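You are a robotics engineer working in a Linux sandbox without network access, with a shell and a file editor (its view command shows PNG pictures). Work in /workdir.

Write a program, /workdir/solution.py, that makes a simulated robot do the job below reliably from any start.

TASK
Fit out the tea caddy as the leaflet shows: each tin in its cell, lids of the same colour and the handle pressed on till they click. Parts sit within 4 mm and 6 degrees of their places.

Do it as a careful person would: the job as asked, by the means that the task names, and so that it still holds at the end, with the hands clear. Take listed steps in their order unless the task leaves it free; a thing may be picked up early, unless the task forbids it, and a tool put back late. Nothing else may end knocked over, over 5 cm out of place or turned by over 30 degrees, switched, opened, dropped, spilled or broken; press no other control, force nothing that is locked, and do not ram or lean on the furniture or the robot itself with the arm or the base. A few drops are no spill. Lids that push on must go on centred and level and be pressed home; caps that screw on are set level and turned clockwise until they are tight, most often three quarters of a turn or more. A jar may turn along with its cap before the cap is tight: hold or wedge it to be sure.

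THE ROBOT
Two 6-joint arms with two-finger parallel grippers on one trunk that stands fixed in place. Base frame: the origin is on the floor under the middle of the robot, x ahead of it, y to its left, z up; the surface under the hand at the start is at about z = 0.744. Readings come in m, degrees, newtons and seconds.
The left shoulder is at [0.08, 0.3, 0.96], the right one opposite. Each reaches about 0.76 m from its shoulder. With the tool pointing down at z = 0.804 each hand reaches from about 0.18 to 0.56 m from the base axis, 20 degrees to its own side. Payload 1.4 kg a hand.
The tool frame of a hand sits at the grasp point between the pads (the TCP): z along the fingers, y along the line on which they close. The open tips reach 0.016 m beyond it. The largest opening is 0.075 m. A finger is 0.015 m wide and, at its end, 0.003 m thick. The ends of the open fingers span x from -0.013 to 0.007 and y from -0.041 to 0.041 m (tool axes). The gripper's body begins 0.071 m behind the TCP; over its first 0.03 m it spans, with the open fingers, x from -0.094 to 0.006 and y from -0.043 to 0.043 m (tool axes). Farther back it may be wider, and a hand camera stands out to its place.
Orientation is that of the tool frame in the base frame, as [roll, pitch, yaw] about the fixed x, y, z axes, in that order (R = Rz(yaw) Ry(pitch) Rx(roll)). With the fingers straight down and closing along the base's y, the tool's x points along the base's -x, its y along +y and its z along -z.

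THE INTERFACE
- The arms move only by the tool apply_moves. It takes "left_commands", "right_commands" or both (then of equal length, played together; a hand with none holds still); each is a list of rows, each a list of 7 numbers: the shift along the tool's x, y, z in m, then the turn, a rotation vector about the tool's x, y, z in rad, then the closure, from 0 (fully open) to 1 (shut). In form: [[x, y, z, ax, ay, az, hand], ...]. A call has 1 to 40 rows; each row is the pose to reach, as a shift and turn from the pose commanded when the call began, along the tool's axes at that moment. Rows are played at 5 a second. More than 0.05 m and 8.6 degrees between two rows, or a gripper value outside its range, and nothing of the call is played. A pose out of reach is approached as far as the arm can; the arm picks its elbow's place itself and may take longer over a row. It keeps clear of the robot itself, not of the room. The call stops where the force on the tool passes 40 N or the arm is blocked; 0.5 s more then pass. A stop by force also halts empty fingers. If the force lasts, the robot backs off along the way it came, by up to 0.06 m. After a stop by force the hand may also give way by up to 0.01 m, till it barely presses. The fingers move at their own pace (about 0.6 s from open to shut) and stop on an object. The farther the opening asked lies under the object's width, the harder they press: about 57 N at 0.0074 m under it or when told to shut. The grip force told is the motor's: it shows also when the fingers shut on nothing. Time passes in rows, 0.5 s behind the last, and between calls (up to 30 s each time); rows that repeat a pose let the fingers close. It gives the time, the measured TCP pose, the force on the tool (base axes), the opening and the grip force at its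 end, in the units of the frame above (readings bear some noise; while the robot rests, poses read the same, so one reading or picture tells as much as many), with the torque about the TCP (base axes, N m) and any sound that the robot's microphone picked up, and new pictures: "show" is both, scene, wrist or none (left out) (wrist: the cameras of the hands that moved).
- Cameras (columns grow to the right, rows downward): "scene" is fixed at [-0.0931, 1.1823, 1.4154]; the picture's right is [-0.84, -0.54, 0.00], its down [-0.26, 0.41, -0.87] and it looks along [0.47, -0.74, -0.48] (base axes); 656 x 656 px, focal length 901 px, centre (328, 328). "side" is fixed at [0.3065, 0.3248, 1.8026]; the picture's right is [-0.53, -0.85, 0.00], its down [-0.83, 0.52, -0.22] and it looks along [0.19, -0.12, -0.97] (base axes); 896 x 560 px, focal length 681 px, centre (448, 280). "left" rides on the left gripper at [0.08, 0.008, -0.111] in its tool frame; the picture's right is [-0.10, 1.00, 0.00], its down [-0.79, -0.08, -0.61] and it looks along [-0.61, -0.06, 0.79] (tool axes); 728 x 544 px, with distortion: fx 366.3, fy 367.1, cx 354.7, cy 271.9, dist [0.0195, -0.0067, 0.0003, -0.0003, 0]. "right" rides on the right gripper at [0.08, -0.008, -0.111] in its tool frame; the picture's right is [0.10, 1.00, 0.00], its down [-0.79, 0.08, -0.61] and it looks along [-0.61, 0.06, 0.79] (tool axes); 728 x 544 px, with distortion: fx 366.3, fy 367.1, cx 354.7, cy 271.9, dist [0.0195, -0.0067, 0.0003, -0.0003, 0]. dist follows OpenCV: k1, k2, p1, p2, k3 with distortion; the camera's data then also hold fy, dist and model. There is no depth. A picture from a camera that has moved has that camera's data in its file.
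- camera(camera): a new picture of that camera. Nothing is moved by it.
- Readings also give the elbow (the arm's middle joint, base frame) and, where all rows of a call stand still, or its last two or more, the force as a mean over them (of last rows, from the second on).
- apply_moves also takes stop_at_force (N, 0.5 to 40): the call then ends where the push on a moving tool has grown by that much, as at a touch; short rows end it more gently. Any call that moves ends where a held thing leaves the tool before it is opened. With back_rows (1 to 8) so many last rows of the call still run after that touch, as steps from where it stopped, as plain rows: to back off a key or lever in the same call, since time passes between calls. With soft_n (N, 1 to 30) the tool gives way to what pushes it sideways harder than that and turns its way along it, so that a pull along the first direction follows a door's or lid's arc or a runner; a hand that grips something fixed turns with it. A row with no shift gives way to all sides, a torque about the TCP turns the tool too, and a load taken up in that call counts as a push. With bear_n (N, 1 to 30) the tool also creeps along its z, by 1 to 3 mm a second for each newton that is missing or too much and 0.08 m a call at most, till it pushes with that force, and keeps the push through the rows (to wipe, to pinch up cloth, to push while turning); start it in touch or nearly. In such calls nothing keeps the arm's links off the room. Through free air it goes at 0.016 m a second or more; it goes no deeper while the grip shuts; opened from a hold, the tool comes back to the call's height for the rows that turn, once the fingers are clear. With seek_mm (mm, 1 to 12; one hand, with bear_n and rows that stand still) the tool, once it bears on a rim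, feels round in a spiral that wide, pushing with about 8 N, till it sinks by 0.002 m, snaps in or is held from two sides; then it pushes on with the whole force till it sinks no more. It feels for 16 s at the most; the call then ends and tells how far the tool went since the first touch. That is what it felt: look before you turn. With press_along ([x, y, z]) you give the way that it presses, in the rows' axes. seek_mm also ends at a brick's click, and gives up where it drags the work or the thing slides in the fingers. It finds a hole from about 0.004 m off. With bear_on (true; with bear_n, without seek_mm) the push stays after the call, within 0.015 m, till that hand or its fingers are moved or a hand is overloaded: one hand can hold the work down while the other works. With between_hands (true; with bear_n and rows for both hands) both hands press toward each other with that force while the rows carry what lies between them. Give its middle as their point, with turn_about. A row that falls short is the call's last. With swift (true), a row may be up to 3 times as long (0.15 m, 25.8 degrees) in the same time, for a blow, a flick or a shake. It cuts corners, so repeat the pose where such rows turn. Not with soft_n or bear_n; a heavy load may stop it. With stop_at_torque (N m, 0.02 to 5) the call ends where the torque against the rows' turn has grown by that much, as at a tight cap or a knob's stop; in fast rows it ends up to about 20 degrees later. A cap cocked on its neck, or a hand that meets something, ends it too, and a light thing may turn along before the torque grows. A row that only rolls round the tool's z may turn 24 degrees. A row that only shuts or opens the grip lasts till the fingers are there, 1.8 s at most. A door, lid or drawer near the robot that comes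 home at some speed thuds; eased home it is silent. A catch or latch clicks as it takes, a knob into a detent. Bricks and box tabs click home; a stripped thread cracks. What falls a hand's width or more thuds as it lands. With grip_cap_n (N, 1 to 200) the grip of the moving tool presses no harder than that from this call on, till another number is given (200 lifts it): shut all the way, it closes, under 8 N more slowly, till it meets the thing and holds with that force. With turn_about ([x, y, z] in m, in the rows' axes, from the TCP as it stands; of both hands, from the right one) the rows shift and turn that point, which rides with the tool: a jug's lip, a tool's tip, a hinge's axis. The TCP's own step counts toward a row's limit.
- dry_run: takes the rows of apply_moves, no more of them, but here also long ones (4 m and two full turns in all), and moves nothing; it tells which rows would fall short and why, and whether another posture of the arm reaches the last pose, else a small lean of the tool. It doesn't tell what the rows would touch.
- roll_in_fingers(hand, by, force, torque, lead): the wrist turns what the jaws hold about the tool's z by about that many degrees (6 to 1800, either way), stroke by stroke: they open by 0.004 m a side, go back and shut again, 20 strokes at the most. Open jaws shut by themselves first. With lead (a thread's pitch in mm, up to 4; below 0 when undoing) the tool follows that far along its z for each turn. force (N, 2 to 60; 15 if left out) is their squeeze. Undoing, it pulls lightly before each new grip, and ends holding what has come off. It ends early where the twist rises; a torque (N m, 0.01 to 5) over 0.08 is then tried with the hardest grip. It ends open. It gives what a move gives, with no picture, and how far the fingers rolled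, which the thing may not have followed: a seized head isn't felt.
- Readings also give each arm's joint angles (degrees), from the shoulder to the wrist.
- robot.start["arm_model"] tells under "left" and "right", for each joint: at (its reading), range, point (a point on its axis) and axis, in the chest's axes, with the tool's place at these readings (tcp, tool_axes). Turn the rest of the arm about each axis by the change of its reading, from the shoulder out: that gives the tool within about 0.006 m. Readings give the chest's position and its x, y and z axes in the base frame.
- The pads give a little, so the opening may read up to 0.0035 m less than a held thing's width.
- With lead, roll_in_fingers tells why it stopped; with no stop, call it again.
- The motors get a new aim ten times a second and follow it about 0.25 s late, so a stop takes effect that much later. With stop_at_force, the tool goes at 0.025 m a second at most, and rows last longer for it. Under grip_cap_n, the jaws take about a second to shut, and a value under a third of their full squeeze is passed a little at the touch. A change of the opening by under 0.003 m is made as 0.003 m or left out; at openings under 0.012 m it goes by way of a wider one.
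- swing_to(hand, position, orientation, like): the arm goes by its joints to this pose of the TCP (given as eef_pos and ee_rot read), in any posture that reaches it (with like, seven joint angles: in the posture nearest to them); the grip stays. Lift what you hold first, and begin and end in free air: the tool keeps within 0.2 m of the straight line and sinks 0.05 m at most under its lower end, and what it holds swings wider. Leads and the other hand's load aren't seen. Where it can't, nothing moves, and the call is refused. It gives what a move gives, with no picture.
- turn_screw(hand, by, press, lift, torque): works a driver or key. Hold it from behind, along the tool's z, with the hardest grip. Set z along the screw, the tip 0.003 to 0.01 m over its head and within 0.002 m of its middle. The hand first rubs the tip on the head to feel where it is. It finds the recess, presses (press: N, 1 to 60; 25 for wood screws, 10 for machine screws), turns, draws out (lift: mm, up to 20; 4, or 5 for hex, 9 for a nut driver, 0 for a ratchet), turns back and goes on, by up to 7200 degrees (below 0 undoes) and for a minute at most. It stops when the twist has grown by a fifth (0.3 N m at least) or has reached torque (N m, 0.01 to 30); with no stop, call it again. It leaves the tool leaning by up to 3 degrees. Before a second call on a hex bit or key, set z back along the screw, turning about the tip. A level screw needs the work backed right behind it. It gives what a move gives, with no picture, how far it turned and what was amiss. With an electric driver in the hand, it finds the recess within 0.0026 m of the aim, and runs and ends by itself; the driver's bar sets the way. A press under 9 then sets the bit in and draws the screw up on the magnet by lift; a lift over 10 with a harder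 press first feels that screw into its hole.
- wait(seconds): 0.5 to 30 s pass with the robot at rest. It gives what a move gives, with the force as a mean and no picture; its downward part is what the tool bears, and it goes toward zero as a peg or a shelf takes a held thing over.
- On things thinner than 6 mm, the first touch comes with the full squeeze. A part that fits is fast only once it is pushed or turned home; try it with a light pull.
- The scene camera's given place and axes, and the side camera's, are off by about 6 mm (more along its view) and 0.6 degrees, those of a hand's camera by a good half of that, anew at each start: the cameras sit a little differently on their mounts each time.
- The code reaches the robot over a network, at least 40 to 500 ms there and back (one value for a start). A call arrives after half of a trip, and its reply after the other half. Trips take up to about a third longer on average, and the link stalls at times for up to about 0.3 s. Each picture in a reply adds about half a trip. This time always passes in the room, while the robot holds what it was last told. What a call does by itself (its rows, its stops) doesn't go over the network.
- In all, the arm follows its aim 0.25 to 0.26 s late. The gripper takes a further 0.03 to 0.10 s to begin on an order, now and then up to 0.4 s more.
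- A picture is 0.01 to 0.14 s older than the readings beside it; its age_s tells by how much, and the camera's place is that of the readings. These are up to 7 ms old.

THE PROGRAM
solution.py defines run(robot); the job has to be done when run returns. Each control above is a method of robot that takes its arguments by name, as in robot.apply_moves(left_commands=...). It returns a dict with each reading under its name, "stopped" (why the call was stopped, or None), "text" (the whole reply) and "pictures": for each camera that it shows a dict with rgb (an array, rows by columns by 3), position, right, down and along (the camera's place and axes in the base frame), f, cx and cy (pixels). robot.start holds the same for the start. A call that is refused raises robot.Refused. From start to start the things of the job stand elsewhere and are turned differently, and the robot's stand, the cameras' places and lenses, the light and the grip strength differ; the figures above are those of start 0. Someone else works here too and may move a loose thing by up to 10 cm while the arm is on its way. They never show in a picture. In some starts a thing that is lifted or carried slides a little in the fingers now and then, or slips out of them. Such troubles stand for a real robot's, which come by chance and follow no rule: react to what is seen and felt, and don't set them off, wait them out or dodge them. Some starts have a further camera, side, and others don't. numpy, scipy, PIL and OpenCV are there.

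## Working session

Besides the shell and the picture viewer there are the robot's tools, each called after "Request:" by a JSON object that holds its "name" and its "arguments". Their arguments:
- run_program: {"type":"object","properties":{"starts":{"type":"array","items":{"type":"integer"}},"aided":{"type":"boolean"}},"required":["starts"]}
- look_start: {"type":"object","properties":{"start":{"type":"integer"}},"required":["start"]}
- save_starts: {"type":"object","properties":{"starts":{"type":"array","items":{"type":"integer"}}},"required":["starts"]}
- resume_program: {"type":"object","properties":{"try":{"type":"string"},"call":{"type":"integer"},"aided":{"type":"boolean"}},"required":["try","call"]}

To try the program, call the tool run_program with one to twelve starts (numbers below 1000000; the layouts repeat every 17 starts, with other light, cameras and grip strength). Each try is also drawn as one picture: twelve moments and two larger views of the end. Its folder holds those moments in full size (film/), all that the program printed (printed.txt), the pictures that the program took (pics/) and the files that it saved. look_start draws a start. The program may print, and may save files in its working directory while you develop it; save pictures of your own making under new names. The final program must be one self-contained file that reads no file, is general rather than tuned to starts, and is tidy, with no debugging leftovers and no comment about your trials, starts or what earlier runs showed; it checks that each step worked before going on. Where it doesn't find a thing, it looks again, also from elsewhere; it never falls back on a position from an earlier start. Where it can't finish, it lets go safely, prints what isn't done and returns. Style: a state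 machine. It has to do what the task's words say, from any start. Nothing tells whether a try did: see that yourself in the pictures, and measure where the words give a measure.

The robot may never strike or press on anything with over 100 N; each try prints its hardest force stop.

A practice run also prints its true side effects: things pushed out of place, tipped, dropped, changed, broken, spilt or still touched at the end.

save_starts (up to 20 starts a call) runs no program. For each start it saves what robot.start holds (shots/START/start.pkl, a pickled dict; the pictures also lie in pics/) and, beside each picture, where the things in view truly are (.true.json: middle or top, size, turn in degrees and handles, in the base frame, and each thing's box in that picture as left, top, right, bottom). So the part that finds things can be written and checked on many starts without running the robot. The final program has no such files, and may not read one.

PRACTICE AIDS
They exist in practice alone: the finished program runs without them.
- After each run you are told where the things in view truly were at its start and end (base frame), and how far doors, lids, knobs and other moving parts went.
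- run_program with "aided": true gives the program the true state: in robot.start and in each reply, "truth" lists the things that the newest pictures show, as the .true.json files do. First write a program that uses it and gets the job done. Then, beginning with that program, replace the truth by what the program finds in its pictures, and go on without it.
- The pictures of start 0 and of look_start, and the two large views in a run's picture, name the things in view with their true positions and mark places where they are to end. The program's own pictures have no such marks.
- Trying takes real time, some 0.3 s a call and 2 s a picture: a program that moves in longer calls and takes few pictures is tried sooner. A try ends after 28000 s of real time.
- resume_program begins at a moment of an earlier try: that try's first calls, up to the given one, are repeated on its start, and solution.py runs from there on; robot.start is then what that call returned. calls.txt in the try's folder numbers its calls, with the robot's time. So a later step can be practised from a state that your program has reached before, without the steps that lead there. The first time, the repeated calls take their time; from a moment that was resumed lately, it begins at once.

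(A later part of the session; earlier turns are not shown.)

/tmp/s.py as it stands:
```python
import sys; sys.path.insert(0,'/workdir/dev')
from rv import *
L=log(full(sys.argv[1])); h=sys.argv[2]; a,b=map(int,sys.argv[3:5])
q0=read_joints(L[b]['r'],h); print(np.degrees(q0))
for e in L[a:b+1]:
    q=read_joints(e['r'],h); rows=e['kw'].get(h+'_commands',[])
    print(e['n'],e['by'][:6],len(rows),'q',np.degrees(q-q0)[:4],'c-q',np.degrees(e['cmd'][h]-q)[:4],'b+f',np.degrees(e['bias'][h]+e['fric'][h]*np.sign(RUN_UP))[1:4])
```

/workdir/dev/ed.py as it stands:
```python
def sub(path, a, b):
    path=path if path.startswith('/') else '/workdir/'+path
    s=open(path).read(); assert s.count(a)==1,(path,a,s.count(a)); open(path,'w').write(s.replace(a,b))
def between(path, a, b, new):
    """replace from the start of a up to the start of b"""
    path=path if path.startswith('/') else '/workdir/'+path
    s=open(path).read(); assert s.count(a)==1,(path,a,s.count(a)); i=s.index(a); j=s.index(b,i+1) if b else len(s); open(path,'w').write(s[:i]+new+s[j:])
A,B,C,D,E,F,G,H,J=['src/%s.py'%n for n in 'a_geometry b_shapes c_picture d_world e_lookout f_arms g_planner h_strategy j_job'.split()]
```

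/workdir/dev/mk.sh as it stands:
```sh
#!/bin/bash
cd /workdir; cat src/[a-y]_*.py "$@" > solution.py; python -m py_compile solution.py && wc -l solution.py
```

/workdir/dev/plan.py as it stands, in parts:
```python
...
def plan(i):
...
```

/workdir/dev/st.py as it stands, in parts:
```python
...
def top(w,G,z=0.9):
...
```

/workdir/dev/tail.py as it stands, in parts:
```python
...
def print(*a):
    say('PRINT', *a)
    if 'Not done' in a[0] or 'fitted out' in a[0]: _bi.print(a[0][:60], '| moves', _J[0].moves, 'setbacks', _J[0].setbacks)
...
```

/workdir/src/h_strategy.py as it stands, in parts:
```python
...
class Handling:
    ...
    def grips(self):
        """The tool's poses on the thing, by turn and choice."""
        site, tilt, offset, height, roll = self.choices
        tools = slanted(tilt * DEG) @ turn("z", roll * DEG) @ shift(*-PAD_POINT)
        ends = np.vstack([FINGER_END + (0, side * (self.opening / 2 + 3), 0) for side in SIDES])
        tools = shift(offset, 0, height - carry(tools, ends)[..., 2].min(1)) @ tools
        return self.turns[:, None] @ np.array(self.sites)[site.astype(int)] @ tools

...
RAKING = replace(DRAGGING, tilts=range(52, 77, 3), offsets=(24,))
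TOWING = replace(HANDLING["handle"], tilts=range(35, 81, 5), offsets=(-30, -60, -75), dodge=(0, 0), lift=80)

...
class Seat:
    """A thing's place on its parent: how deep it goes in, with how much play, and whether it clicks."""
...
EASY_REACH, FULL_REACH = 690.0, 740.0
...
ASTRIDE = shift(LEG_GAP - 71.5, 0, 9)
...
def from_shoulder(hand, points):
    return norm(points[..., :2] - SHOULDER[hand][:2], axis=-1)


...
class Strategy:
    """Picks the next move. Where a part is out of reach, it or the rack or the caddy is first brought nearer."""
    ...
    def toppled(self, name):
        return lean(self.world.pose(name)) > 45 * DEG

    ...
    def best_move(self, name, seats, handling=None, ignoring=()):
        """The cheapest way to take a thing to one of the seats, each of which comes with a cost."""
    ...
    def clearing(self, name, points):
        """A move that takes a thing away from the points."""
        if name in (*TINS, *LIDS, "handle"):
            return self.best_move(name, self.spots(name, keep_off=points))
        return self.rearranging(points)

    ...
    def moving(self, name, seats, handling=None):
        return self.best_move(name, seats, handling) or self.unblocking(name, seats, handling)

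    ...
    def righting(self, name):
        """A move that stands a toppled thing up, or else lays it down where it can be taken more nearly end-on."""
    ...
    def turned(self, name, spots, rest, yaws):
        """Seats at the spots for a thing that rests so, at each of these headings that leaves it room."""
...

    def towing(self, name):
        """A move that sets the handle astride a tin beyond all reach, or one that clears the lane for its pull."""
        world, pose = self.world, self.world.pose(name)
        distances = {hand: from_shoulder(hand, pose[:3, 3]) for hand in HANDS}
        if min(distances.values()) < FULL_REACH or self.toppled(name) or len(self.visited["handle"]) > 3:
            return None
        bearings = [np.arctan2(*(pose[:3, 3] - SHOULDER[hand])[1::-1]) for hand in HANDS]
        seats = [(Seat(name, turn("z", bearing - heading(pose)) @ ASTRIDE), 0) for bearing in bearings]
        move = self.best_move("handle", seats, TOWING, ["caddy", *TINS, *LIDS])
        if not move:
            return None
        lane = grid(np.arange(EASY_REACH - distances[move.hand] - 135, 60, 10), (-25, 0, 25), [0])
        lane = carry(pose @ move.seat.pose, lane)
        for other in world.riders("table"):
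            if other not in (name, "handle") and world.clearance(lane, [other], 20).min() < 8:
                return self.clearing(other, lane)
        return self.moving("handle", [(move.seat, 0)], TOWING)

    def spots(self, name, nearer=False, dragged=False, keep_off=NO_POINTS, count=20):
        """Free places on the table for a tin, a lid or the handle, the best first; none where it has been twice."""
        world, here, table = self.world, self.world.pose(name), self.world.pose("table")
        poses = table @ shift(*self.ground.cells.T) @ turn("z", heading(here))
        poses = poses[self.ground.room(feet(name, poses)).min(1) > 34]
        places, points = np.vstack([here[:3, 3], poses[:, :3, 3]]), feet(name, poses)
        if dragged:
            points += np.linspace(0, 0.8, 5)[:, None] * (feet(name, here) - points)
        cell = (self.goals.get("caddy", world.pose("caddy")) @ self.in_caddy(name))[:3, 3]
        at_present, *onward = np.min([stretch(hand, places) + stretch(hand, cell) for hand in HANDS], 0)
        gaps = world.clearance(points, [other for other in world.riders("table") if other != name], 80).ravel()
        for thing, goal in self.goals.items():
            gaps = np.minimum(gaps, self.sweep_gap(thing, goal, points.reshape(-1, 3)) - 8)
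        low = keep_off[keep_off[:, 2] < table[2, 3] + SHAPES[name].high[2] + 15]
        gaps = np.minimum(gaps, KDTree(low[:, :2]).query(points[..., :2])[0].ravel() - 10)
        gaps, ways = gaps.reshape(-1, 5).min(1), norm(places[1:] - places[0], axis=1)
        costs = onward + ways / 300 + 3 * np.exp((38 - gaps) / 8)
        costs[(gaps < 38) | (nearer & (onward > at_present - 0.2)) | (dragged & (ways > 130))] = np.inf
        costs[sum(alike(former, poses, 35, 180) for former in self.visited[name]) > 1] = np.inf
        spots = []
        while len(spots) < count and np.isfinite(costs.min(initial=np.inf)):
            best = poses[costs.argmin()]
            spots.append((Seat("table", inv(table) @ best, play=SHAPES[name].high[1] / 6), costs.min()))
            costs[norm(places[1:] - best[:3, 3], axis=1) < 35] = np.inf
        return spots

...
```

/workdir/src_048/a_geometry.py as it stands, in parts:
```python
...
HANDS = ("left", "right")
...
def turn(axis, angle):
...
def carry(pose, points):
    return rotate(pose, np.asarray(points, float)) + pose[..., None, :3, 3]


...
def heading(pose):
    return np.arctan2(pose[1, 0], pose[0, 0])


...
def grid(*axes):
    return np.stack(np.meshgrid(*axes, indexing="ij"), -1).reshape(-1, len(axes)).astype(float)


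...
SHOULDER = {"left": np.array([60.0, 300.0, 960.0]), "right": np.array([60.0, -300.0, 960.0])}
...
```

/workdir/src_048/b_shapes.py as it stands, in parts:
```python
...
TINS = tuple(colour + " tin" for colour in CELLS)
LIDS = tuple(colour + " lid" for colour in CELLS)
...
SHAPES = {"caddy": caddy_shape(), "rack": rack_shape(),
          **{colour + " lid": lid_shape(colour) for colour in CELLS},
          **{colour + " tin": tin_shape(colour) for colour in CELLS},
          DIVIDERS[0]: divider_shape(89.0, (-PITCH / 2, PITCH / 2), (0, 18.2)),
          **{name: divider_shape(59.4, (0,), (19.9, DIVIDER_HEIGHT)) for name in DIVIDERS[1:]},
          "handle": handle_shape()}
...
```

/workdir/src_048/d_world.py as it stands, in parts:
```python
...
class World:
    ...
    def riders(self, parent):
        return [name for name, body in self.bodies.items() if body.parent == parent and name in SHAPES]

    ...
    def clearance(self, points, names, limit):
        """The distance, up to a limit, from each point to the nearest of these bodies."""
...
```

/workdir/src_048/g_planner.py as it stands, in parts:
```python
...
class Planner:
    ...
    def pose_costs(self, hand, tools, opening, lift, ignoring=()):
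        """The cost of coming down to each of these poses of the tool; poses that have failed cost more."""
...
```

```bash
cd /workdir/dev; export OMP_NUM_THREADS=1; python - <<'E'
from ed import *
between(H,'''    def towing(self''','''    def spots(self, name,''','''    def towing(self, name):
        """A move that sets the handle astride a tin beyond all reach, or one that prepares for it."""
        world, pose = self.world, self.world.pose(name)
        distance, hand = min((from_shoulder(hand, pose[:3, 3]), hand) for hand in HANDS)
        bearing = np.arctan2(*(pose[:3, 3] - SHOULDER[hand])[1::-1])
        seat = Seat(name, turn("z", bearing - heading(pose)) @ ASTRIDE)
        giving = self.planner.pose_costs(hand, pose @ seat.pose @ TOWING.grips[0], TOWING.opening, TOWING.lift, SHAPES)
        if distance < FULL_REACH or np.isinf(giving).all() or self.toppled(name) or len(self.visited["handle"]) > 4:
            return None
        lane = carry(pose @ seat.pose, grid(np.arange(EASY_REACH - distance - 135, 60, 10), (-25, 0, 25), [0]))
        for other in world.riders("table"):
            if other != name and world.clearance(lane, [other], 20).min() < 8:
                return self.clearing(other, lane)
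        if self.toppled("handle"):
            return self.righting("handle")
        return self.moving("handle", [(seat, 0)], TOWING) or self.handing_over(hand, giving + TOWING.costs, lane)

    def handing_over(self, hand, grip_costs, keep_off):
        """A move that stands the handle on the table, where the hand can take it for towing."""
        stands = self.turned("handle", self.spots("handle", keep_off=keep_off, count=40), np.eye(4), range(0, 180, 30))
        poses = self.world.pose("table") @ np.reshape([stand.pose for stand, _ in stands], (-1, 1, 1, 4, 4))
        taking = self.planner.pose_costs(hand, poses @ TOWING.grips, TOWING.opening, TOWING.lift, ["handle"])
        stands = [(stand, cost + more) for (stand, cost), more in zip(stands, (taking + grip_costs).min((1, 2)))]
        return self.moving("handle", sorted(stands, key=lambda stand: stand[1]))

''')
sub(H,"tilts=range(35, 81, 5), offsets=(-30, -60, -75)","tilts=range(35, 76, 5), offsets=(-30, -60, -75)")
E
python plan.py 165 100 18 52 35 49
```

```text
165 25s [gL l24 d361] [yL l1 d128] [caddy l30 d171] [bL r34 d241] [oL r39 d172] [rack r45 d210]........ FAIL-bT.... bL:r34(6) [oL~ l52 d120].. [rack r45 d200]
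100 26s [bT r14 d234] [caddy r20 d197]..... [gL r24 d127] [caddy r20 d89] [TOW gT r65 x-30 (4.3)].... bL:r14(7)......
18 27s [gL r1 d106] [caddy l40 d80]..... [pL l6 d108] FAIL-gT........ [bL~ r52 d68] bL:l49(5).
52 37s [bT r2 d225] [gL r1 d182] [rL l24 d135] [caddy r30 d224].... [pL l34 d149] [rL l1 d85] [handle r30 d604] [TOW yT l55 x-30 (3.2)]. FAIL-gT.. [handle r30 d71] [TOW oT l60 x-60 (4.7)]........
35 41s [bT l2 d127] [gL l6 d226] [rL l24 d164] [yL l1 d244] [caddy r50 d221].... [bT l2 d54] [handle r20 d472] [TOW yT l55 x-30 (3.3)]. FAIL-gT. pT:r68(6) [pL l39 d225] [rL l6 d72] [handle l50 d361] [TOW oT l70 x-60 (5.4)]........
49 38s [bT r14 d210] [caddy r20 d224]..... [caddy r20 d20] [TOW gT r65 x-30 (4.3)].... bL:r14(7)......
```

```bash
cd /workdir/dev; export OMP_NUM_THREADS=1; cat > t.py <<'E'
from plan import *
import st
old=Strategy.handing_over;ims=[]
def f(self,hand,gc,lane):
    m=old(self,hand,gc,lane);w=self.world
    spots=self.spots("handle", keep_off=lane, count=40)
    stands = self.turned("handle",spots , np.eye(4), range(0, 180, 30))
    poses = self.world.pose("table") @ np.reshape([stand.pose for stand, _ in stands], (-1, 1, 1, 4, 4))
    taking = self.planner.pose_costs(hand, poses @ TOWING.grips, TOWING.opening, TOWING.lift, ["handle"])
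    print('over',hand,m and m.name,len(spots),len(stands),np.isfinite((taking+gc).min((1,2))).sum(),gc.reshape(-1,3).T.round(1))
    im=st.top(w,self.ground,0.6);z=0.6;px=lambda p:np.c_[(550-p[:,1])*z,(900-p[:,0])*z].astype(np.int32)
    for p in px(lane): cv2.circle(im,tuple(p),1,(255,0,0),-1)
    for s,_ in spots: cv2.circle(im,tuple(px(s.pose[None,:3,3])[0]),3,(0,0,0),-1)
    ims.append(im);return m
Strategy.handing_over=f
print(plan(165));print(plan(18))
cv2.imwrite('/workdir/v/a.png',np.hstack(ims))
E
python t.py
```

```text
over left None 15 55 5 [[inf inf inf inf 3.3 3.4 3.7 4.1 4.6]
 [inf inf inf 3.8 4.  4.4 4.8 5.2 5.7]
 [inf inf 4.2 4.3 4.6 4.9 5.3 5.7 6.2]]
165 26s [gL l24 d361] [yL l1 d128] [caddy l30 d171] [bL r34 d241] [oL r39 d172] [rack r45 d210]........ FAIL-bT.... bL:r34(6) [oL~ l52 d120].. [rack r45 d200]
over left None 2 4 0 [[inf inf inf inf inf inf inf inf inf]
 [inf inf inf inf inf inf inf inf 6.1]
 [inf inf inf inf inf inf inf 6.  6.2]]
18 23s [gL r1 d106] [caddy l40 d80]..... [pL l6 d108] FAIL-gT........ [bL~ r52 d68] bL:l49(5).
```

View /workdir/v/a.png

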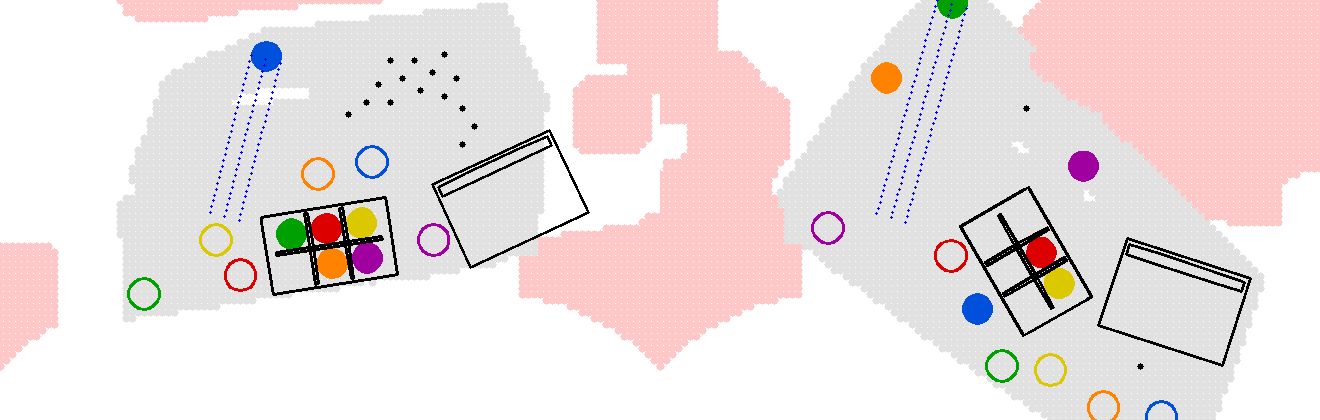

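```bash
cd /workdir/dev; export OMP_NUM_THREADS=1; python - <<'E'
from ed import *
between(H,'''    def towing(self''','''    def spots(self, name,''','''    def towing(self, name):
        """A move that sets the handle astride a tin beyond all reach, or one that clears the lane for its pull."""
        world, pose = self.world, self.world.pose(name)
        distance, hand = min((from_shoulder(hand, pose[:3, 3]), hand) for hand in HANDS)
        bearing = np.arctan2(*(pose[:3, 3] - SHOULDER[hand])[1::-1])
        seat = Seat(name, turn("z", bearing - heading(pose)) @ ASTRIDE)
        ready = "handle" in self.todo and not (self.toppled("handle") or self.toppled(name))
        if (distance < FULL_REACH or not ready or len(self.visited["handle"]) > 3
                or not self.best_move("handle", [(seat, 0)], TOWING, ["caddy", *TINS, *LIDS])):
            return None
        lane = carry(pose @ seat.pose, grid(np.arange(EASY_REACH - distance - 135, 60, 10), (-25, 0, 25), [0]))
        for other in world.riders("table"):
            if other != name and world.clearance(lane, [other], 20).min() < 8:
                return self.clearing(other, lane)
        return self.moving("handle", [(seat, 0)], TOWING)

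''')
sub(H,"tilts=range(35, 76, 5), offsets=(-30, -60, -75)","tilts=range(35, 71, 5), offsets=(-30, -60, -75)")
E
python plan.py 100 49; cd ..; dev/mk.sh dev/tail.py && python dev/fake.py 33 2>&1 | tail -1; rm -rf src_048; cp -r src src_048
```

```text
100 25s [bT r14 d234] [caddy r20 d197]..... [gL r24 d127] [caddy r20 d89] [TOW gT r65 x-30 (4.3)].... bL:r14(7)......
49 32s [bT r14 d210] [caddy r20 d224]..... [caddy r20 d20] [TOW gT r65 x-30 (4.3)].... bL:r14(7)......
2506 solution.py
[369 786] PRINT The caddy is fitted out.
```

Request:
{"name": "run_program", "arguments": {"starts": [236,253,304,100,165,170,172,173,174,175,176,177], "aided": true}}

```text
start 236: the program ran to its end; ended at 1940 s after 697 calls; force stops 0; side effects: none; picture: runs/048_start236/film.png
truly, at the start (base frame, m): tea caddy middle [0.629, -0.156, 0.759], turned 149.0 degrees; long divider middle [0.444, -0.432, 0.761], turned -127.0 degrees; short divider middle [0.379, -0.385, 0.761], turned -127.0 degrees; short divider middle [0.411, -0.408, 0.761], turned -127.0 degrees; green tea tin middle [0.818, -0.041, 0.773], turned 50.0 degrees; red tea tin middle [0.643, -0.006, 0.773], turned -146.0 degrees; yellow tea tin middle [0.693, 0.063, 0.773], turned 74.0 degrees; blue tea tin middle [0.504, -0.049, 0.773], turned 25.0 degrees; orange tea tin middle [0.456, 0.056, 0.773], turned 27.0 degrees; purple tea tin middle [0.594, 0.111, 0.773], turned 26.0 degrees; green tin lid middle [0.473, -0.217, 0.744], turned -129.0 degrees; red tin lid middle [0.512, 0.136, 0.744], turned 159.0 degrees; yellow tin lid middle [0.241, -0.42, 0.744], turned 57.0 degrees; blue tin lid middle [0.578, -0.431, 0.744], turned -24.0 degrees; orange tin lid middle [0.236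, -0.308, 0.744], turned 44.0 degrees; purple tin lid middle [0.341, -0.238, 0.744], turned 99.0 degrees
truly, at the end (base frame, m): tea caddy middle [0.422, -0.132, 0.759], turned 124.0 degrees; long divider middle [0.422, -0.132, 0.762], turned 124.0 degrees; short divider middle [0.406, -0.107, 0.762], turned -146.0 degrees; short divider middle [0.439, -0.156, 0.762], turned -146.0 degrees; green tea tin middle [0.43, -0.199, 0.779], turned 113.0 degrees; red tea tin middle [0.396, -0.147, 0.779], turned -133.0 degrees; yellow tea tin middle [0.364, -0.1, 0.779], turned 38.0 degrees; blue tea tin middle [0.478, -0.163, 0.779], turned -171.0 degrees; orange tea tin middle [0.446, -0.115, 0.779], turned -39.0 degrees; purple tea tin middle [0.412, -0.065, 0.779], turned -51.0 degrees; green tin lid middle [0.43, -0.199, 0.813], turned 174.0 degrees; red tin lid middle [0.396, -0.147, 0.813], turned 123.0 degrees; yellow tin lid middle [0.364, -0.1, 0.813], turned 77.0 degrees; blue tin lid middle [0.478, -0.163, 0.813], turned -144.0 degrees; orange tin lid middle [0.446, -0.115, 0.813], turned -133.0 degrees; purple tin lid middle [0.412, -0.065, 0.813], turned -78.0 degrees
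The caddy is fitted out. | moves 31 setbacks 5

start 253: the program ran to its end; ended at 1578 s after 627 calls; force stops 0; side effects: none; picture: runs/048_start253/film.png
truly, at the start (base frame, m): tea caddy middle [0.629, -0.157, 0.756], turned 149.0 degrees; long divider middle [0.443, -0.432, 0.758], turned -127.0 degrees; short divider middle [0.379, -0.385, 0.758], turned -127.0 degrees; short divider middle [0.411, -0.409, 0.758], turned -127.0 degrees; green tea tin middle [0.818, -0.041, 0.769], turned 50.0 degrees; red tea tin middle [0.643, -0.006, 0.769], turned -146.0 degrees; yellow tea tin middle [0.693, 0.063, 0.769], turned 74.0 degrees; blue tea tin middle [0.504, -0.049, 0.769], turned 25.0 degrees; orange tea tin middle [0.456, 0.056, 0.769], turned 27.0 degrees; purple tea tin middle [0.594, 0.111, 0.769], turned 26.0 degrees; green tin lid middle [0.473, -0.217, 0.741], turned -129.0 degrees; red tin lid middle [0.512, 0.136, 0.741], turned 159.0 degrees; yellow tin lid middle [0.241, -0.42, 0.741], turned 57.0 degrees; blue tin lid middle [0.578, -0.431, 0.741], turned -24.0 degrees; orange tin lid middle [0.236, -0.308, 0.741], turned 44.0 degrees; purple tin lid middle [0.341, -0.238, 0.741], turned 99.0 degrees
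truly, at the end (base frame, m): tea caddy middle [0.426, -0.139, 0.756], turned 126.0 degrees; long divider middle [0.426, -0.139, 0.759], turned 126.0 degrees; short divider middle [0.443, -0.162, 0.759], turned -144.0 degrees; short divider middle [0.409, -0.115, 0.759], turned -144.0 degrees; green tea tin middle [0.437, -0.205, 0.775], turned 119.0 degrees; red tea tin middle [0.4, -0.156, 0.775], turned -150.0 degrees; yellow tea tin middle [0.367, -0.11, 0.775], turned 39.0 degrees; blue tea tin middle [0.481, -0.169, 0.775], turned 118.0 degrees; orange tea tin middle [0.447, -0.121, 0.775], turned -40.0 degrees; purple tea tin middle [0.414, -0.073, 0.775], turned -49.0 degrees; green tin lid middle [0.437, -0.205, 0.809], turned -83.0 degrees; red tin lid middle [0.4, -0.156, 0.809], turned 115.0 degrees; yellow tin lid middle [0.367, -0.11, 0.809], turned -157.0 degrees; blue tin lid middle [0.481, -0.169, 0.809], turned -168.0 degrees; orange tin lid middle [0.447, -0.121, 0.809], turned -152.0 degrees; purple tin lid middle [0.414, -0.073, 0.809], turned -97.0 degrees
The caddy is fitted out. | moves 23 setbacks 1

start 304: the program ran to its end; ended at 1458 s after 622 calls; force stops 0; side effects: none; picture: runs/048_start304/film.png
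truly, at the start (base frame, m): tea caddy middle [0.629, -0.157, 0.759], turned 149.0 degrees; long divider middle [0.443, -0.432, 0.761], turned -127.0 degrees; short divider middle [0.379, -0.385, 0.761], turned -127.0 degrees; short divider middle [0.411, -0.409, 0.761], turned -127.0 degrees; green tea tin middle [0.818, -0.041, 0.773], turned 50.0 degrees; red tea tin middle [0.643, -0.006, 0.773], turned -146.0 degrees; yellow tea tin middle [0.693, 0.063, 0.773], turned 74.0 degrees; blue tea tin middle [0.504, -0.049, 0.773], turned 25.0 degrees; orange tea tin middle [0.456, 0.056, 0.773], turned 27.0 degrees; purple tea tin middle [0.594, 0.111, 0.773], turned 26.0 degrees; green tin lid middle [0.473, -0.217, 0.744], turned -129.0 degrees; red tin lid middle [0.512, 0.136, 0.744], turned 159.0 degrees; yellow tin lid middle [0.241, -0.42, 0.744], turned 57.0 degrees; blue tin lid middle [0.578, -0.431, 0.744], turned -24.0 degrees; orange tin lid middle [0.236, -0.308, 0.744], turned 44.0 degrees; purple tin lid middle [0.341, -0.238, 0.744], turned 99.0 degrees
truly, at the end (base frame, m): tea caddy middle [0.405, -0.123, 0.759], turned -176.0 degrees; long divider middle [0.405, -0.123, 0.762], turned -176.0 degrees; short divider middle [0.434, -0.121, 0.762], turned -86.0 degrees; short divider middle [0.375, -0.125, 0.762], turned -86.0 degrees; green tea tin middle [0.467, -0.148, 0.779], turned 54.0 degrees; red tea tin middle [0.406, -0.15, 0.779], turned -94.0 degrees; yellow tea tin middle [0.349, -0.158, 0.779], turned 88.0 degrees; blue tea tin middle [0.46, -0.088, 0.779], turned -141.0 degrees; orange tea tin middle [0.4, -0.092, 0.779], turned 11.0 degrees; purple tea tin middle [0.343, -0.097, 0.779], turned 8.0 degrees; green tin lid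 middle [0.467, -0.148, 0.812], turned -125.0 degrees; red tin lid middle [0.406, -0.15, 0.812], turned 123.0 degrees; yellow tin lid middle [0.349, -0.158, 0.812], turned 130.0 degrees; blue tin lid middle [0.46, -0.088, 0.812], turned 40.0 degrees; orange tin lid middle [0.4, -0.092, 0.812], turned 128.0 degrees; purple tin lid middle [0.343, -0.097, 0.812], turned -76.0 degrees
The caddy is fitted out. | moves 22 setbacks 0

start 100: the program ran to its end; ended at 1579 s after 611 calls; force stops 0; side effects: none; picture: runs/048_start100/film.png
truly, at the start (base frame, m): tea caddy middle [0.629, -0.157, 0.759], turned 149.0 degrees; long divider middle [0.443, -0.432, 0.761], turned -127.0 degrees; short divider middle [0.379, -0.385, 0.761], turned -127.0 degrees; short divider middle [0.411, -0.409, 0.761], turned -127.0 degrees; green tea tin middle [0.818, -0.041, 0.772], turned 50.0 degrees; red tea tin middle [0.643, -0.006, 0.772], turned -146.0 degrees; yellow tea tin middle [0.693, 0.063, 0.772], turned 74.0 degrees; blue tea tin middle [0.504, -0.049, 0.772], turned 25.0 degrees; orange tea tin middle [0.456, 0.056, 0.772], turned 27.0 degrees; purple tea tin middle [0.594, 0.111, 0.772], turned 26.0 degrees; green tin lid middle [0.473, -0.217, 0.744], turned -129.0 degrees; red tin lid middle [0.512, 0.136, 0.744], turned 159.0 degrees; yellow tin lid middle [0.241, -0.42, 0.744], turned 57.0 degrees; blue tin lid middle [0.578, -0.431, 0.744], turned -24.0 degrees; orange tin lid middle [0.236, -0.308, 0.744], turned 44.0 degrees; purple tin lid middle [0.341, -0.238, 0.744], turned 99.0 degrees
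truly, at the end (base frame, m): tea caddy middle [0.425, -0.138, 0.759], turned 125.0 degrees; long divider middle [0.424, -0.138, 0.762], turned 125.0 degrees; short divider middle [0.441, -0.162, 0.762], turned -145.0 degrees; short divider middle [0.407, -0.114, 0.762], turned -145.0 degrees; green tea tin middle [0.434, -0.205, 0.778], turned 110.0 degrees; red tea tin middle [0.398, -0.155, 0.778], turned -160.0 degrees; yellow tea tin middle [0.365, -0.108, 0.778], turned 39.0 degrees; blue tea tin middle [0.482, -0.169, 0.778], turned 131.0 degrees; orange tea tin middle [0.448, -0.119, 0.778], turned -37.0 degrees; purple tea tin middle [0.412, -0.072, 0.778], turned -49.0 degrees; green tin lid middle [0.434, -0.205, 0.812], turned -123.0 degrees; red tin lid middle [0.398, -0.155, 0.812], turned 115.0 degrees; yellow tin lid middle [0.365, -0.108, 0.812], turned -158.0 degrees; blue tin lid middle [0.482, -0.169, 0.812], turned -168.0 degrees; orange tin lid middle [0.448, -0.119, 0.812], turned -152.0 degrees; purple tin lid middle [0.412, -0.072, 0.812], turned -76.0 degrees
The caddy is fitted out. | moves 22 setbacks 0

start 165: the program ran to its end; ended at 1374 s after 588 calls; force stops 0; side effects: none; picture: runs/048_start165/film.png
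truly, at the start (base frame, m): tea caddy middle [0.65, 0.061, 0.752], turned -81.0 degrees; long divider middle [0.777, -0.203, 0.754], turned -65.0 degrees; short divider middle [0.704, -0.236, 0.754], turned -65.0 degrees; short divider middle [0.741, -0.22, 0.754], turned -65.0 degrees; green tea tin middle [0.549, 0.308, 0.766], turned -107.0 degrees; red tea tin middle [0.636, 0.273, 0.766], turned 16.0 degrees; yellow tea tin middle [0.565, 0.227, 0.766], turned 161.0 degrees; blue tea tin middle [0.806, 0.106, 0.766], turned -87.0 degrees; orange tea tin middle [0.466, 0.249, 0.766], turned 62.0 degrees; purple tea tin middle [0.74, 0.241, 0.766], turned 166.0 degrees; green tin lid middle [0.532, -0.03, 0.737], turned 116.0 degrees; red tin lid middle [0.441, 0.149, 0.737], turned -133.0 degrees; yellow tin lid middle [0.5, 0.062, 0.737], turned -61.0 degrees; blue tin lid middle [0.556, -0.299, 0.737], turned -12.0 degrees; orange tin lid middle [0.598, -0.152, 0.737], turned -163.0 degrees; purple tin lid middle [0.5, -0.173, 0.737], turned 180.0 degrees
truly, at the end (base frame, m): tea caddy middle [0.477, 0.004, 0.752], turned -81.0 degrees; long divider middle [0.477, 0.004, 0.755], turned 99.0 degrees; short divider middle [0.472, 0.033, 0.755], turned 9.0 degrees; short divider middle [0.482, -0.025, 0.755], turned 9.0 degrees; green tea tin middle [0.494, 0.068, 0.772], turned -138.0 degrees; red tea tin middle [0.504, 0.011, 0.772], turned -25.0 degrees; yellow tea tin middle [0.514, -0.048, 0.772], turned 121.0 degrees; blue tea tin middle [0.806, 0.106, 0.766], turned -87.0 degrees; orange tea tin middle [0.446, 0.001, 0.772], turned 122.0 degrees; purple tea tin middle [0.457, -0.06, 0.772], turned 135.0 degrees; green tin lid middle [0.494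, 0.068, 0.805], turned -154.0 degrees; red tin lid middle [0.504, 0.011, 0.805], turned -84.0 degrees; yellow tin lid middle [0.514, -0.048, 0.805], turned 89.0 degrees; blue tin lid middle [0.626, -0.07, 0.737], turned 17.0 degrees; orange tin lid middle [0.446, 0.001, 0.805], turned -154.0 degrees; purple tin lid middle [0.457, -0.06, 0.805], turned -115.0 degrees
Not done: blue tin, blue lid | moves 27 setbacks 0

start 170: the program ran to its end; ended at 2182 s after 829 calls; force stops 0; side effects: none; picture: runs/048_start170/film.png
truly, at the start (base frame, m): tea caddy middle [0.527, 0.186, 0.757], turned -84.0 degrees; long divider middle [0.655, -0.04, 0.759], turned -87.0 degrees; short divider middle [0.575, -0.044, 0.759], turned -87.0 degrees; short divider middle [0.615, -0.042, 0.759], turned -87.0 degrees; green tea tin middle [0.339, 0.387, 0.771], turned -168.0 degrees; red tea tin middle [0.451, 0.381, 0.771], turned 99.0 degrees; yellow tea tin middle [0.641, 0.268, 0.771], turned -166.0 degrees; blue tea tin middle [0.653, 0.123, 0.771], turned 71.0 degrees; orange tea tin middle [0.385, 0.247, 0.771], turned 168.0 degrees; purple tea tin middle [0.548, 0.367, 0.771], turned 20.0 degrees; green tin lid middle [0.42, -0.048, 0.742], turned 166.0 degrees; red tin lid middle [0.346, 0.524, 0.742], turned -77.0 degrees; yellow tin lid middle [0.392, 0.08, 0.742], turned 52.0 degrees; blue tin lid middle [0.473, -0.18, 0.742], turned 81.0 degrees; orange tin lid middle [0.362, -0.2, 0.742], turned 71.0 degrees; purple tin lid middle [0.378, 0.165, 0.742], turned 25.0 degrees
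truly, at the end (base frame, m): tea caddy middle [0.522, 0.187, 0.757], turned -85.0 degrees; long divider middle [0.522, 0.187, 0.76], turned -85.0 degrees; short divider middle [0.525, 0.158, 0.76], turned 5.0 degrees; short divider middle [0.519, 0.217, 0.76], turned 5.0 degrees; green tea tin middle [0.544, 0.249, 0.777], turned -92.0 degrees; red tea tin middle [0.55, 0.189, 0.777], turned -105.0 degrees; yellow tea tin middle [0.555, 0.131, 0.777], turned 170.0 degrees; blue tea tin middle [0.485, 0.245, 0.777], turned 47.0 degrees; orange tea tin middle [0.491, 0.186, 0.777], turned -135.0 degrees; purple tea tin middle [0.497, 0.128, 0.777], turned -14.0 degrees; green tin lid middle [0.544, 0.249, 0.81], turned -8.0 degrees; red tin lid middle [0.55, 0.189, 0.81], turned 39.0 degrees; yellow tin lid middle [0.555, 0.131, 0.81], turned 28.0 degrees; blue tin lid middle [0.485, 0.245, 0.81], turned -153.0 degrees; orange tin lid middle [0.491, 0.186, 0.81], turned 97.0 degrees; purple tin lid middle [0.497, 0.128, 0.81], turned -19.0 degrees
The caddy is fitted out. | moves 22 setbacks 2

start 172: the program ran to its end; ended at 1277 s after 555 calls; force stops 0; side effects: none; picture: runs/048_start172/film.png
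truly, at the start (base frame, m): tea caddy middle [0.539, 0.169, 0.754], turned 22.0 degrees; long divider middle [0.694, -0.048, 0.756], turned -68.0 degrees; short divider middle [0.62, -0.078, 0.756], turned -68.0 degrees; short divider middle [0.657, -0.063, 0.756], turned -68.0 degrees; green tea tin middle [0.444, 0.524, 0.767], turned -81.0 degrees; red tea tin middle [0.579, 0.464, 0.767], turned 118.0 degrees; yellow tea tin middle [0.384, 0.372, 0.767], turned 83.0 degrees; blue tea tin middle [0.349, 0.47, 0.767], turned 109.0 degrees; orange tea tin middle [0.427, 0.288, 0.767], turned 161.0 degrees; purple tea tin middle [0.522, 0.586, 0.767], turned -33.0 degrees; green tin lid middle [0.387, 0.074, 0.739], turned 1.0 degrees; red tin lid middle [0.294, 0.386, 0.739], turned 15.0 degrees; yellow tin lid middle [0.515, 0.021, 0.739], turned -79.0 degrees; blue tin lid middle [0.447, -0.226, 0.739], turned -179.0 degrees; orange tin lid middle [0.524, -0.109, 0.739], turned -4.0 degrees; purple tin lid middle [0.547, 0.343, 0.739], turned 20.0 degrees
truly, at the end (base frame, m): tea caddy middle [0.532, 0.171, 0.754], turned 22.0 degrees; long divider middle [0.532, 0.172, 0.757], turned 22.0 degrees; short divider middle [0.559, 0.183, 0.757], turned -68.0 degrees; short divider middle [0.504, 0.16, 0.757], turned -68.0 degrees; green tea tin middle [0.466, 0.178, 0.773], turned 62.0 degrees; red tea tin middle [0.518, 0.2, 0.773], turned 101.0 degrees; yellow tea tin middle [0.573, 0.222, 0.773], turned 25.0 degrees; blue tea tin middle [0.487, 0.121, 0.773], turned -100.0 degrees; orange tea tin middle [0.54, 0.146, 0.773], turned -47.0 degrees; purple tea tin middle [0.595, 0.168, 0.773], turned -91.0 degrees; green tin lid middle [0.466, 0.178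, 0.807], turned 133.0 degrees; red tin lid middle [0.518, 0.2, 0.807], turned 66.0 degrees; yellow tin lid middle [0.573, 0.222, 0.807], turned -57.0 degrees; blue tin lid middle [0.487, 0.121, 0.807], turned 163.0 degrees; orange tin lid middle [0.54, 0.146, 0.807], turned -81.0 degrees; purple tin lid middle [0.595, 0.168, 0.807], turned 2.0 degrees
The caddy is fitted out. | moves 22 setbacks 0

start 173: the program ran to its end; ended at 1202 s after 533 calls; force stops 0; side effects: none; picture: runs/048_start173/film.png
truly, at the start (base frame, m): tea caddy middle [0.598, 0.065, 0.757], turned 6.0 degrees; long divider middle [0.567, -0.155, 0.759], turned -67.0 degrees; short divider middle [0.493, -0.186, 0.759], turned -67.0 degrees; short divider middle [0.53, -0.17, 0.759], turned -67.0 degrees; green tea tin middle [0.48, 0.32, 0.771], turned -39.0 degrees; red tea tin middle [0.647, 0.189, 0.771], turned -82.0 degrees; yellow tea tin middle [0.391, 0.314, 0.771], turned 159.0 degrees; blue tea tin middle [0.499, 0.198, 0.771], turned 4.0 degrees; orange tea tin middle [0.658, 0.423, 0.771], turned 90.0 degrees; purple tea tin middle [0.562, 0.354, 0.771], turned 120.0 degrees; green tin lid middle [0.377, -0.116, 0.742], turned 79.0 degrees; red tin lid middle [0.443, 0.417, 0.742], turned -6.0 degrees; yellow tin lid middle [0.39, -0.217, 0.742], turned -23.0 degrees; blue tin lid middle [0.51, -0.362, 0.742], turned -70.0 degrees; orange tin lid middle [0.406, -0.313, 0.742], turned 77.0 degrees; purple tin lid middle [0.408, 0.089, 0.742], turned -73.0 degrees
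truly, at the end (base frame, m): tea caddy middle [0.411, 0.004, 0.757], turned 19.0 degrees; long divider middle [0.411, 0.004, 0.76], turned 19.0 degrees; short divider middle [0.383, -0.006, 0.76], turned 109.0 degrees; short divider middle [0.439, 0.014, 0.76], turned -71.0 degrees; green tea tin middle [0.344, 0.013, 0.777], turned -100.0 degrees; red tea tin middle [0.399, 0.033, 0.777], turned -53.0 degrees; yellow tea tin middle [0.455, 0.05, 0.777], turned -153.0 degrees; blue tea tin middle [0.363, -0.042, 0.777], turned 174.0 degrees; orange tea tin middle [0.418, -0.022, 0.777], turned 40.0 degrees; purple tea tin middle [0.474, -0.003, 0.777], turned 68.0 degrees; green tin lid middle [0.344, 0.013, 0.81], turned 157.0 degrees; red tin lid middle [0.399, 0.033, 0.81], turned -127.0 degrees; yellow tin lid middle [0.455, 0.05, 0.81], turned 35.0 degrees; blue tin lid middle [0.363, -0.042, 0.81], turned -150.0 degrees; orange tin lid middle [0.418, -0.022, 0.81], turned 146.0 degrees; purple tin lid middle [0.474, -0.003, 0.81], turned -65.0 degrees
The caddy is fitted out. | moves 20 setbacks 0

start 174: the program ran to its end; ended at 1308 s after 546 calls; force stops 0; side effects: none; picture: runs/048_start174/film.png
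truly, at the start (base frame, m): tea caddy middle [0.498, 0.125, 0.767], turned -80.0 degrees; long divider middle [0.689, -0.091, 0.769], turned -84.0 degrees; short divider middle [0.609, -0.099, 0.769], turned -84.0 degrees; short divider middle [0.649, -0.095, 0.769], turned -84.0 degrees; green tea tin middle [0.45, 0.468, 0.78], turned 117.0 degrees; red tea tin middle [0.429, 0.272, 0.78], turned -7.0 degrees; yellow tea tin middle [0.358, 0.481, 0.78], turned 75.0 degrees; blue tea tin middle [0.559, 0.297, 0.78], turned 87.0 degrees; orange tea tin middle [0.338, 0.374, 0.78], turned -106.0 degrees; purple tea tin middle [0.546, 0.421, 0.78], turned -141.0 degrees; green tin lid middle [0.623, 0.223, 0.752], turned -57.0 degrees; red tin lid middle [0.237, 0.469, 0.752], turned -171.0 degrees; yellow tin lid middle [0.425, -0.077, 0.752], turned -23.0 degrees; blue tin lid middle [0.337, -0.114, 0.752], turned -34.0 degrees; orange tin lid middle [0.486, -0.213, 0.752], turned -107.0 degrees; purple tin lid middle [0.244, 0.383, 0.752], turned 91.0 degrees
truly, at the end (base frame, m): tea caddy middle [0.492, 0.129, 0.767], turned -80.0 degrees; long divider middle [0.491, 0.129, 0.77], turned -80.0 degrees; short divider middle [0.497, 0.1, 0.77], turned 10.0 degrees; short divider middle [0.486, 0.158, 0.77], turned 10.0 degrees; green tea tin middle [0.508, 0.194, 0.786], turned 89.0 degrees; red tea tin middle [0.518, 0.136, 0.786], turned -35.0 degrees; yellow tea tin middle [0.529, 0.077, 0.786], turned 15.0 degrees; blue tea tin middle [0.45, 0.181, 0.786], turned 146.0 degrees; orange tea tin middle [0.461, 0.124, 0.786], turned -5.0 degrees; purple tea tin middle [0.471, 0.066, 0.786], turned -31.0 degrees; green tin lid middle [0.508, 0.194,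 0.82], turned -72.0 degrees; red tin lid middle [0.518, 0.136, 0.82], turned -58.0 degrees; yellow tin lid middle [0.529, 0.077, 0.82], turned 147.0 degrees; blue tin lid middle [0.45, 0.181, 0.82], turned 6.0 degrees; orange tin lid middle [0.461, 0.124, 0.82], turned -49.0 degrees; purple tin lid middle [0.471, 0.066, 0.82], turned -78.0 degrees
The caddy is fitted out. | moves 22 setbacks 0

start 175: the program ran to its end; ended at 1835 s after 698 calls; force stops 0; side effects: none; picture: runs/048_start175/film.png
truly, at the start (base frame, m): tea caddy middle [0.608, -0.029, 0.764], turned -78.0 degrees; long divider middle [0.751, -0.257, 0.766], turned -88.0 degrees; short divider middle [0.671, -0.26, 0.766], turned -88.0 degrees; short divider middle [0.711, -0.258, 0.766], turned -88.0 degrees; green tea tin middle [0.425, 0.292, 0.778], turned -79.0 degrees; red tea tin middle [0.77, 0.048, 0.778], turned -108.0 degrees; yellow tea tin middle [0.652, 0.154, 0.778], turned 66.0 degrees; blue tea tin middle [0.779, 0.262, 0.778], turned -120.0 degrees; orange tea tin middle [0.496, 0.13, 0.778], turned 52.0 degrees; purple tea tin middle [0.662, 0.318, 0.778], turned -115.0 degrees; green tin lid middle [0.567, -0.203, 0.749], turned -137.0 degrees; red tin lid middle [0.363, 0.066, 0.749], turned -95.0 degrees; yellow tin lid middle [0.583, -0.344, 0.749], turned 114.0 degrees; blue tin lid middle [0.461, -0.185, 0.749], turned -158.0 degrees; orange tin lid middle [0.602, -0.451, 0.749], turned -19.0 degrees; purple tin lid middle [0.459, 0.003, 0.749], turned -156.0 degrees
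truly, at the end (base frame, m): tea caddy middle [0.442, -0.032, 0.764], turned -68.0 degrees; long divider middle [0.442, -0.032, 0.767], turned -68.0 degrees; short divider middle [0.43, -0.004, 0.767], turned -158.0 degrees; short divider middle [0.453, -0.059, 0.767], turned -158.0 degrees; green tea tin middle [0.445, 0.034, 0.784], turned 83.0 degrees; red tea tin middle [0.466, -0.019, 0.784], turned -167.0 degrees; yellow tea tin middle [0.489, -0.074, 0.784], turned 49.0 degrees; blue tea tin middle [0.391, 0.012, 0.784], turned -147.0 degrees; orange tea tin middle [0.412, -0.042, 0.784], turned -26.0 degrees; purple tea tin middle [0.435, -0.096, 0.784], turned -134.0 degrees; green tin lid middle [0.445, 0.034, 0.818], turned 165.0 degrees; red tin lid middle [0.466, -0.019, 0.818], turned -42.0 degrees; yellow tin lid middle [0.489, -0.074, 0.818], turned 157.0 degrees; blue tin lid middle [0.391, 0.012, 0.818], turned -86.0 degrees; orange tin lid middle [0.412, -0.042, 0.818], turned 53.0 degrees; purple tin lid middle [0.435, -0.096, 0.818], turned -43.0 degrees
The caddy is fitted out. | moves 30 setbacks 1

start 176: the program ran to its end; ended at 1998 s after 826 calls; force stops 0; side effects: none; picture: runs/048_start176/film.png
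truly, at the start (base frame, m): tea caddy middle [0.503, -0.001, 0.756], turned -92.0 degrees; long divider middle [0.559, -0.288, 0.758], turned -86.0 degrees; short divider middle [0.479, -0.293, 0.758], turned -86.0 degrees; short divider middle [0.519, -0.29, 0.758], turned -86.0 degrees; green tea tin middle [0.336, 0.335, 0.77], turned 132.0 degrees; red tea tin middle [0.518, 0.18, 0.77], turned -149.0 degrees; yellow tea tin middle [0.426, 0.212, 0.77], turned -85.0 degrees; blue tea tin middle [0.512, 0.381, 0.77], turned -80.0 degrees; orange tea tin middle [0.623, 0.277, 0.77], turned 144.0 degrees; purple tea tin middle [0.61, 0.184, 0.77], turned 125.0 degrees; green tin lid middle [0.37, -0.051, 0.741], turned 148.0 degrees; red tin lid middle [0.333, 0.059, 0.741], turned -41.0 degrees; yellow tin lid middle [0.395, -0.206, 0.741], turned 73.0 degrees; blue tin lid middle [0.734, -0.266, 0.741], turned 31.0 degrees; orange tin lid middle [0.309, -0.255, 0.741], turned -91.0 degrees; purple tin lid middle [0.307, -0.163, 0.741], turned 63.0 degrees
truly, at the end (base frame, m): tea caddy middle [0.455, -0.004, 0.756], turned -70.0 degrees; long divider middle [0.454, -0.004, 0.759], turned 110.0 degrees; short divider middle [0.444, 0.024, 0.759], turned 20.0 degrees; short divider middle [0.465, -0.031, 0.759], turned 20.0 degrees; green tea tin middle [0.46, 0.063, 0.776], turned -179.0 degrees; red tea tin middle [0.48, 0.008, 0.776], turned -159.0 degrees; yellow tea tin middle [0.502, -0.048, 0.776], turned -116.0 degrees; blue tea tin middle [0.405, 0.04, 0.776], turned 156.0 degrees; orange tea tin middle [0.425, -0.012, 0.776], turned 23.0 degrees; purple tea tin middle [0.445, -0.068, 0.776], turned 125.0 degrees; green tin lid middle [0.46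, 0.063, 0.809], turned -3.0 degrees; red tin lid middle [0.48, 0.008, 0.809], turned -72.0 degrees; yellow tin lid middle [0.502, -0.048, 0.809], turned 12.0 degrees; blue tin lid middle [0.405, 0.04, 0.809], turned 100.0 degrees; orange tin lid middle [0.425, -0.012, 0.809], turned 48.0 degrees; purple tin lid middle [0.445, -0.068, 0.809], turned 174.0 degrees
The caddy is fitted out. | moves 21 setbacks 1

start 177: the program ran to its end; ended at 1687 s after 703 calls; force stops 0; side effects: none; picture: runs/048_start177/film.png
truly, at the start (base frame, m): tea caddy middle [0.534, 0.052, 0.756], turned -96.0 degrees; long divider middle [0.62, -0.194, 0.758], turned -86.0 degrees; short divider middle [0.54, -0.2, 0.758], turned -86.0 degrees; short divider middle [0.58, -0.197, 0.758], turned -86.0 degrees; green tea tin middle [0.421, 0.395, 0.77], turned -47.0 degrees; red tea tin middle [0.655, 0.363, 0.77], turned 42.0 degrees; yellow tea tin middle [0.402, 0.172, 0.77], turned 159.0 degrees; blue tea tin middle [0.592, 0.257, 0.77], turned 1.0 degrees; orange tea tin middle [0.39, 0.261, 0.77], turned -178.0 degrees; purple tea tin middle [0.473, 0.258, 0.77], turned 76.0 degrees; green tin lid middle [0.366, -0.048, 0.741], turned 89.0 degrees; red tin lid middle [0.672, 0.071, 0.741], turned 164.0 degrees; yellow tin lid middle [0.458, -0.363, 0.741], turned -97.0 degrees; blue tin lid middle [0.381, -0.259, 0.741], turned 170.0 degrees; orange tin lid middle [0.453, -0.255, 0.741], turned -99.0 degrees; purple tin lid middle [0.41, 0.028, 0.741], turned 3.0 degrees
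truly, at the end (base frame, m): tea caddy middle [0.527, 0.051, 0.756], turned -96.0 degrees; long divider middle [0.527, 0.051, 0.759], turned -96.0 degrees; short divider middle [0.53, 0.081, 0.759], turned -6.0 degrees; short divider middle [0.524, 0.022, 0.759], turned 174.0 degrees; green tea tin middle [0.56, 0.108, 0.776], turned -83.0 degrees; red tea tin middle [0.554, 0.051, 0.776], turned -34.0 degrees; yellow tea tin middle [0.548, -0.013, 0.776], turned 119.0 degrees; blue tea tin middle [0.502, 0.112, 0.776], turned 11.0 degrees; orange tea tin middle [0.496, 0.054, 0.776], turned 126.0 degrees; purple tea tin middle [0.489, -0.006, 0.776], turned -162.0 degrees; green tin lid middle [0.56, 0.108, 0.809], turned 93.0 degrees; red tin lid middle [0.554, 0.051, 0.809], turned 137.0 degrees; yellow tin lid middle [0.548, -0.013, 0.809], turned -3.0 degrees; blue tin lid middle [0.502, 0.112, 0.809], turned -136.0 degrees; orange tin lid middle [0.496, 0.054, 0.809], turned -46.0 degrees; purple tin lid middle [0.489, -0.006, 0.809], turned 47.0 degrees
The caddy is fitted out. | moves 28 setbacks 1
```

```bash
cd /workdir; for s in 253 170 175 176 177; do echo $s; grep "PRINT" runs/048_start$s/log.txt | grep -v "fitted out" | cut -c1-110; done; echo 236;  grep "==\|PRINT\|TOW" runs/048_start236/log.txt | cut -c1-100 | sed 's/== MOVE//' | tail -28
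```

```text
253
[18 57] PRINT LIFT: stopped in row 10 (right hand): the held thing left the tool; the commanded pose is now th
170
[626 1652] PRINT ENTER: the handle doesn't go in
[771 2024] PRINT ENTER: the handle doesn't go in
175
[603 1587] PRINT REACH: the blue lid isn't where it was
176
[295 735] PRINT ENTER: the second short divider doesn't go in
177
[251 615] PRINT LIFT: stopped in row 11 (right hand): the held thing left the tool; the commanded pose is now 
236
[263 726]  handle right -> green tin cost 4.1 tilt 60 from [ 470. -455.] to [763. -61.]
[276 781] TOW
[337 983]  green tin right -> caddy cost 1.9 tilt 50 from [701. -75.] to [ 430. -198.]
[366 1060]  blue tin right -> caddy cost 0.3 tilt 2 from [ 549. -289.] to [ 479. -165.]
[392 1124]  orange tin right -> caddy cost 0.6 tilt 10 from [455.  56.] to [ 446. -116.]
[427 1209]  purple tin left -> caddy cost 1.2 tilt 32 from [593. 112.] to [412. -67.]
[453 1278]  blue lid right -> blue tin cost 2.9 tilt 16 from [ 577. -432.] to [ 478. -163.]
[477 1353]  orange lid right -> orange tin cost 2.7 tilt 6 from [ 235. -309.] to [ 447. -115.
[499 1418]  green lid right -> green tin cost 3.0 tilt 11 from [ 599. -209.] to [ 430. -200.]
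[523 1486]  purple lid right -> purple tin cost 2.7 tilt 6 from [ 341. -240.] to [413. -66.]
[548 1553]  red lid left -> red tin cost 3.6 tilt 34 from [511. 136.] to [ 397. -151.]
[573 1622]  yellow lid right -> yellow tin cost 2.7 tilt 4 from [ 241. -421.] to [ 363. -101.
[577 1635]  yellow lid right -> table cost 7.7 tilt 58 from [ 162. -404.] to [ 210. -290.]
[580 1641] PRINT REACH: the arm fell short
[581 1643]  yellow lid right -> table cost 8.5 tilt 58 from [ 162. -404.] to [ 200. -330.]
[597 1677]  yellow lid right -> table cost 6.8 tilt 58 from [ 169. -384.] to [ 230. -270.]
[600 1686] PRINT REACH: the arm fell short
[601 1689]  yellow lid right -> table cost 7.0 tilt 58 from [ 169. -384.] to [ 230. -270.]
[604 1694] PRINT REACH: the arm fell short
[605 1696]  yellow lid right -> table cost 7.1 tilt 58 from [ 169. -384.] to [ 230. -270.]
[609 1709] PRINT REACH: the arm fell short
[610 1711]  yellow lid right -> table cost 7.3 tilt 58 from [ 169. -384.] to [ 230. -270.]
[613 1717] PRINT REACH: the arm fell short
[614 1718]  yellow lid right -> table cost 8.3 tilt 58 from [ 169. -384.] to [ 190. -340.]
[628 1751]  yellow lid right -> table cost 5.9 tilt 58 from [ 190. -341.] to [ 250. -230.]
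[646 1796]  yellow lid right -> yellow tin cost 2.7 tilt 4 from [ 248. -231.] to [ 363. -101.
[667 1847]  handle right -> caddy cost 0.5 tilt 3 from [ 471. -454.] to [ 421. -132.]
[697 1939] PRINT The caddy is fitted out.
```

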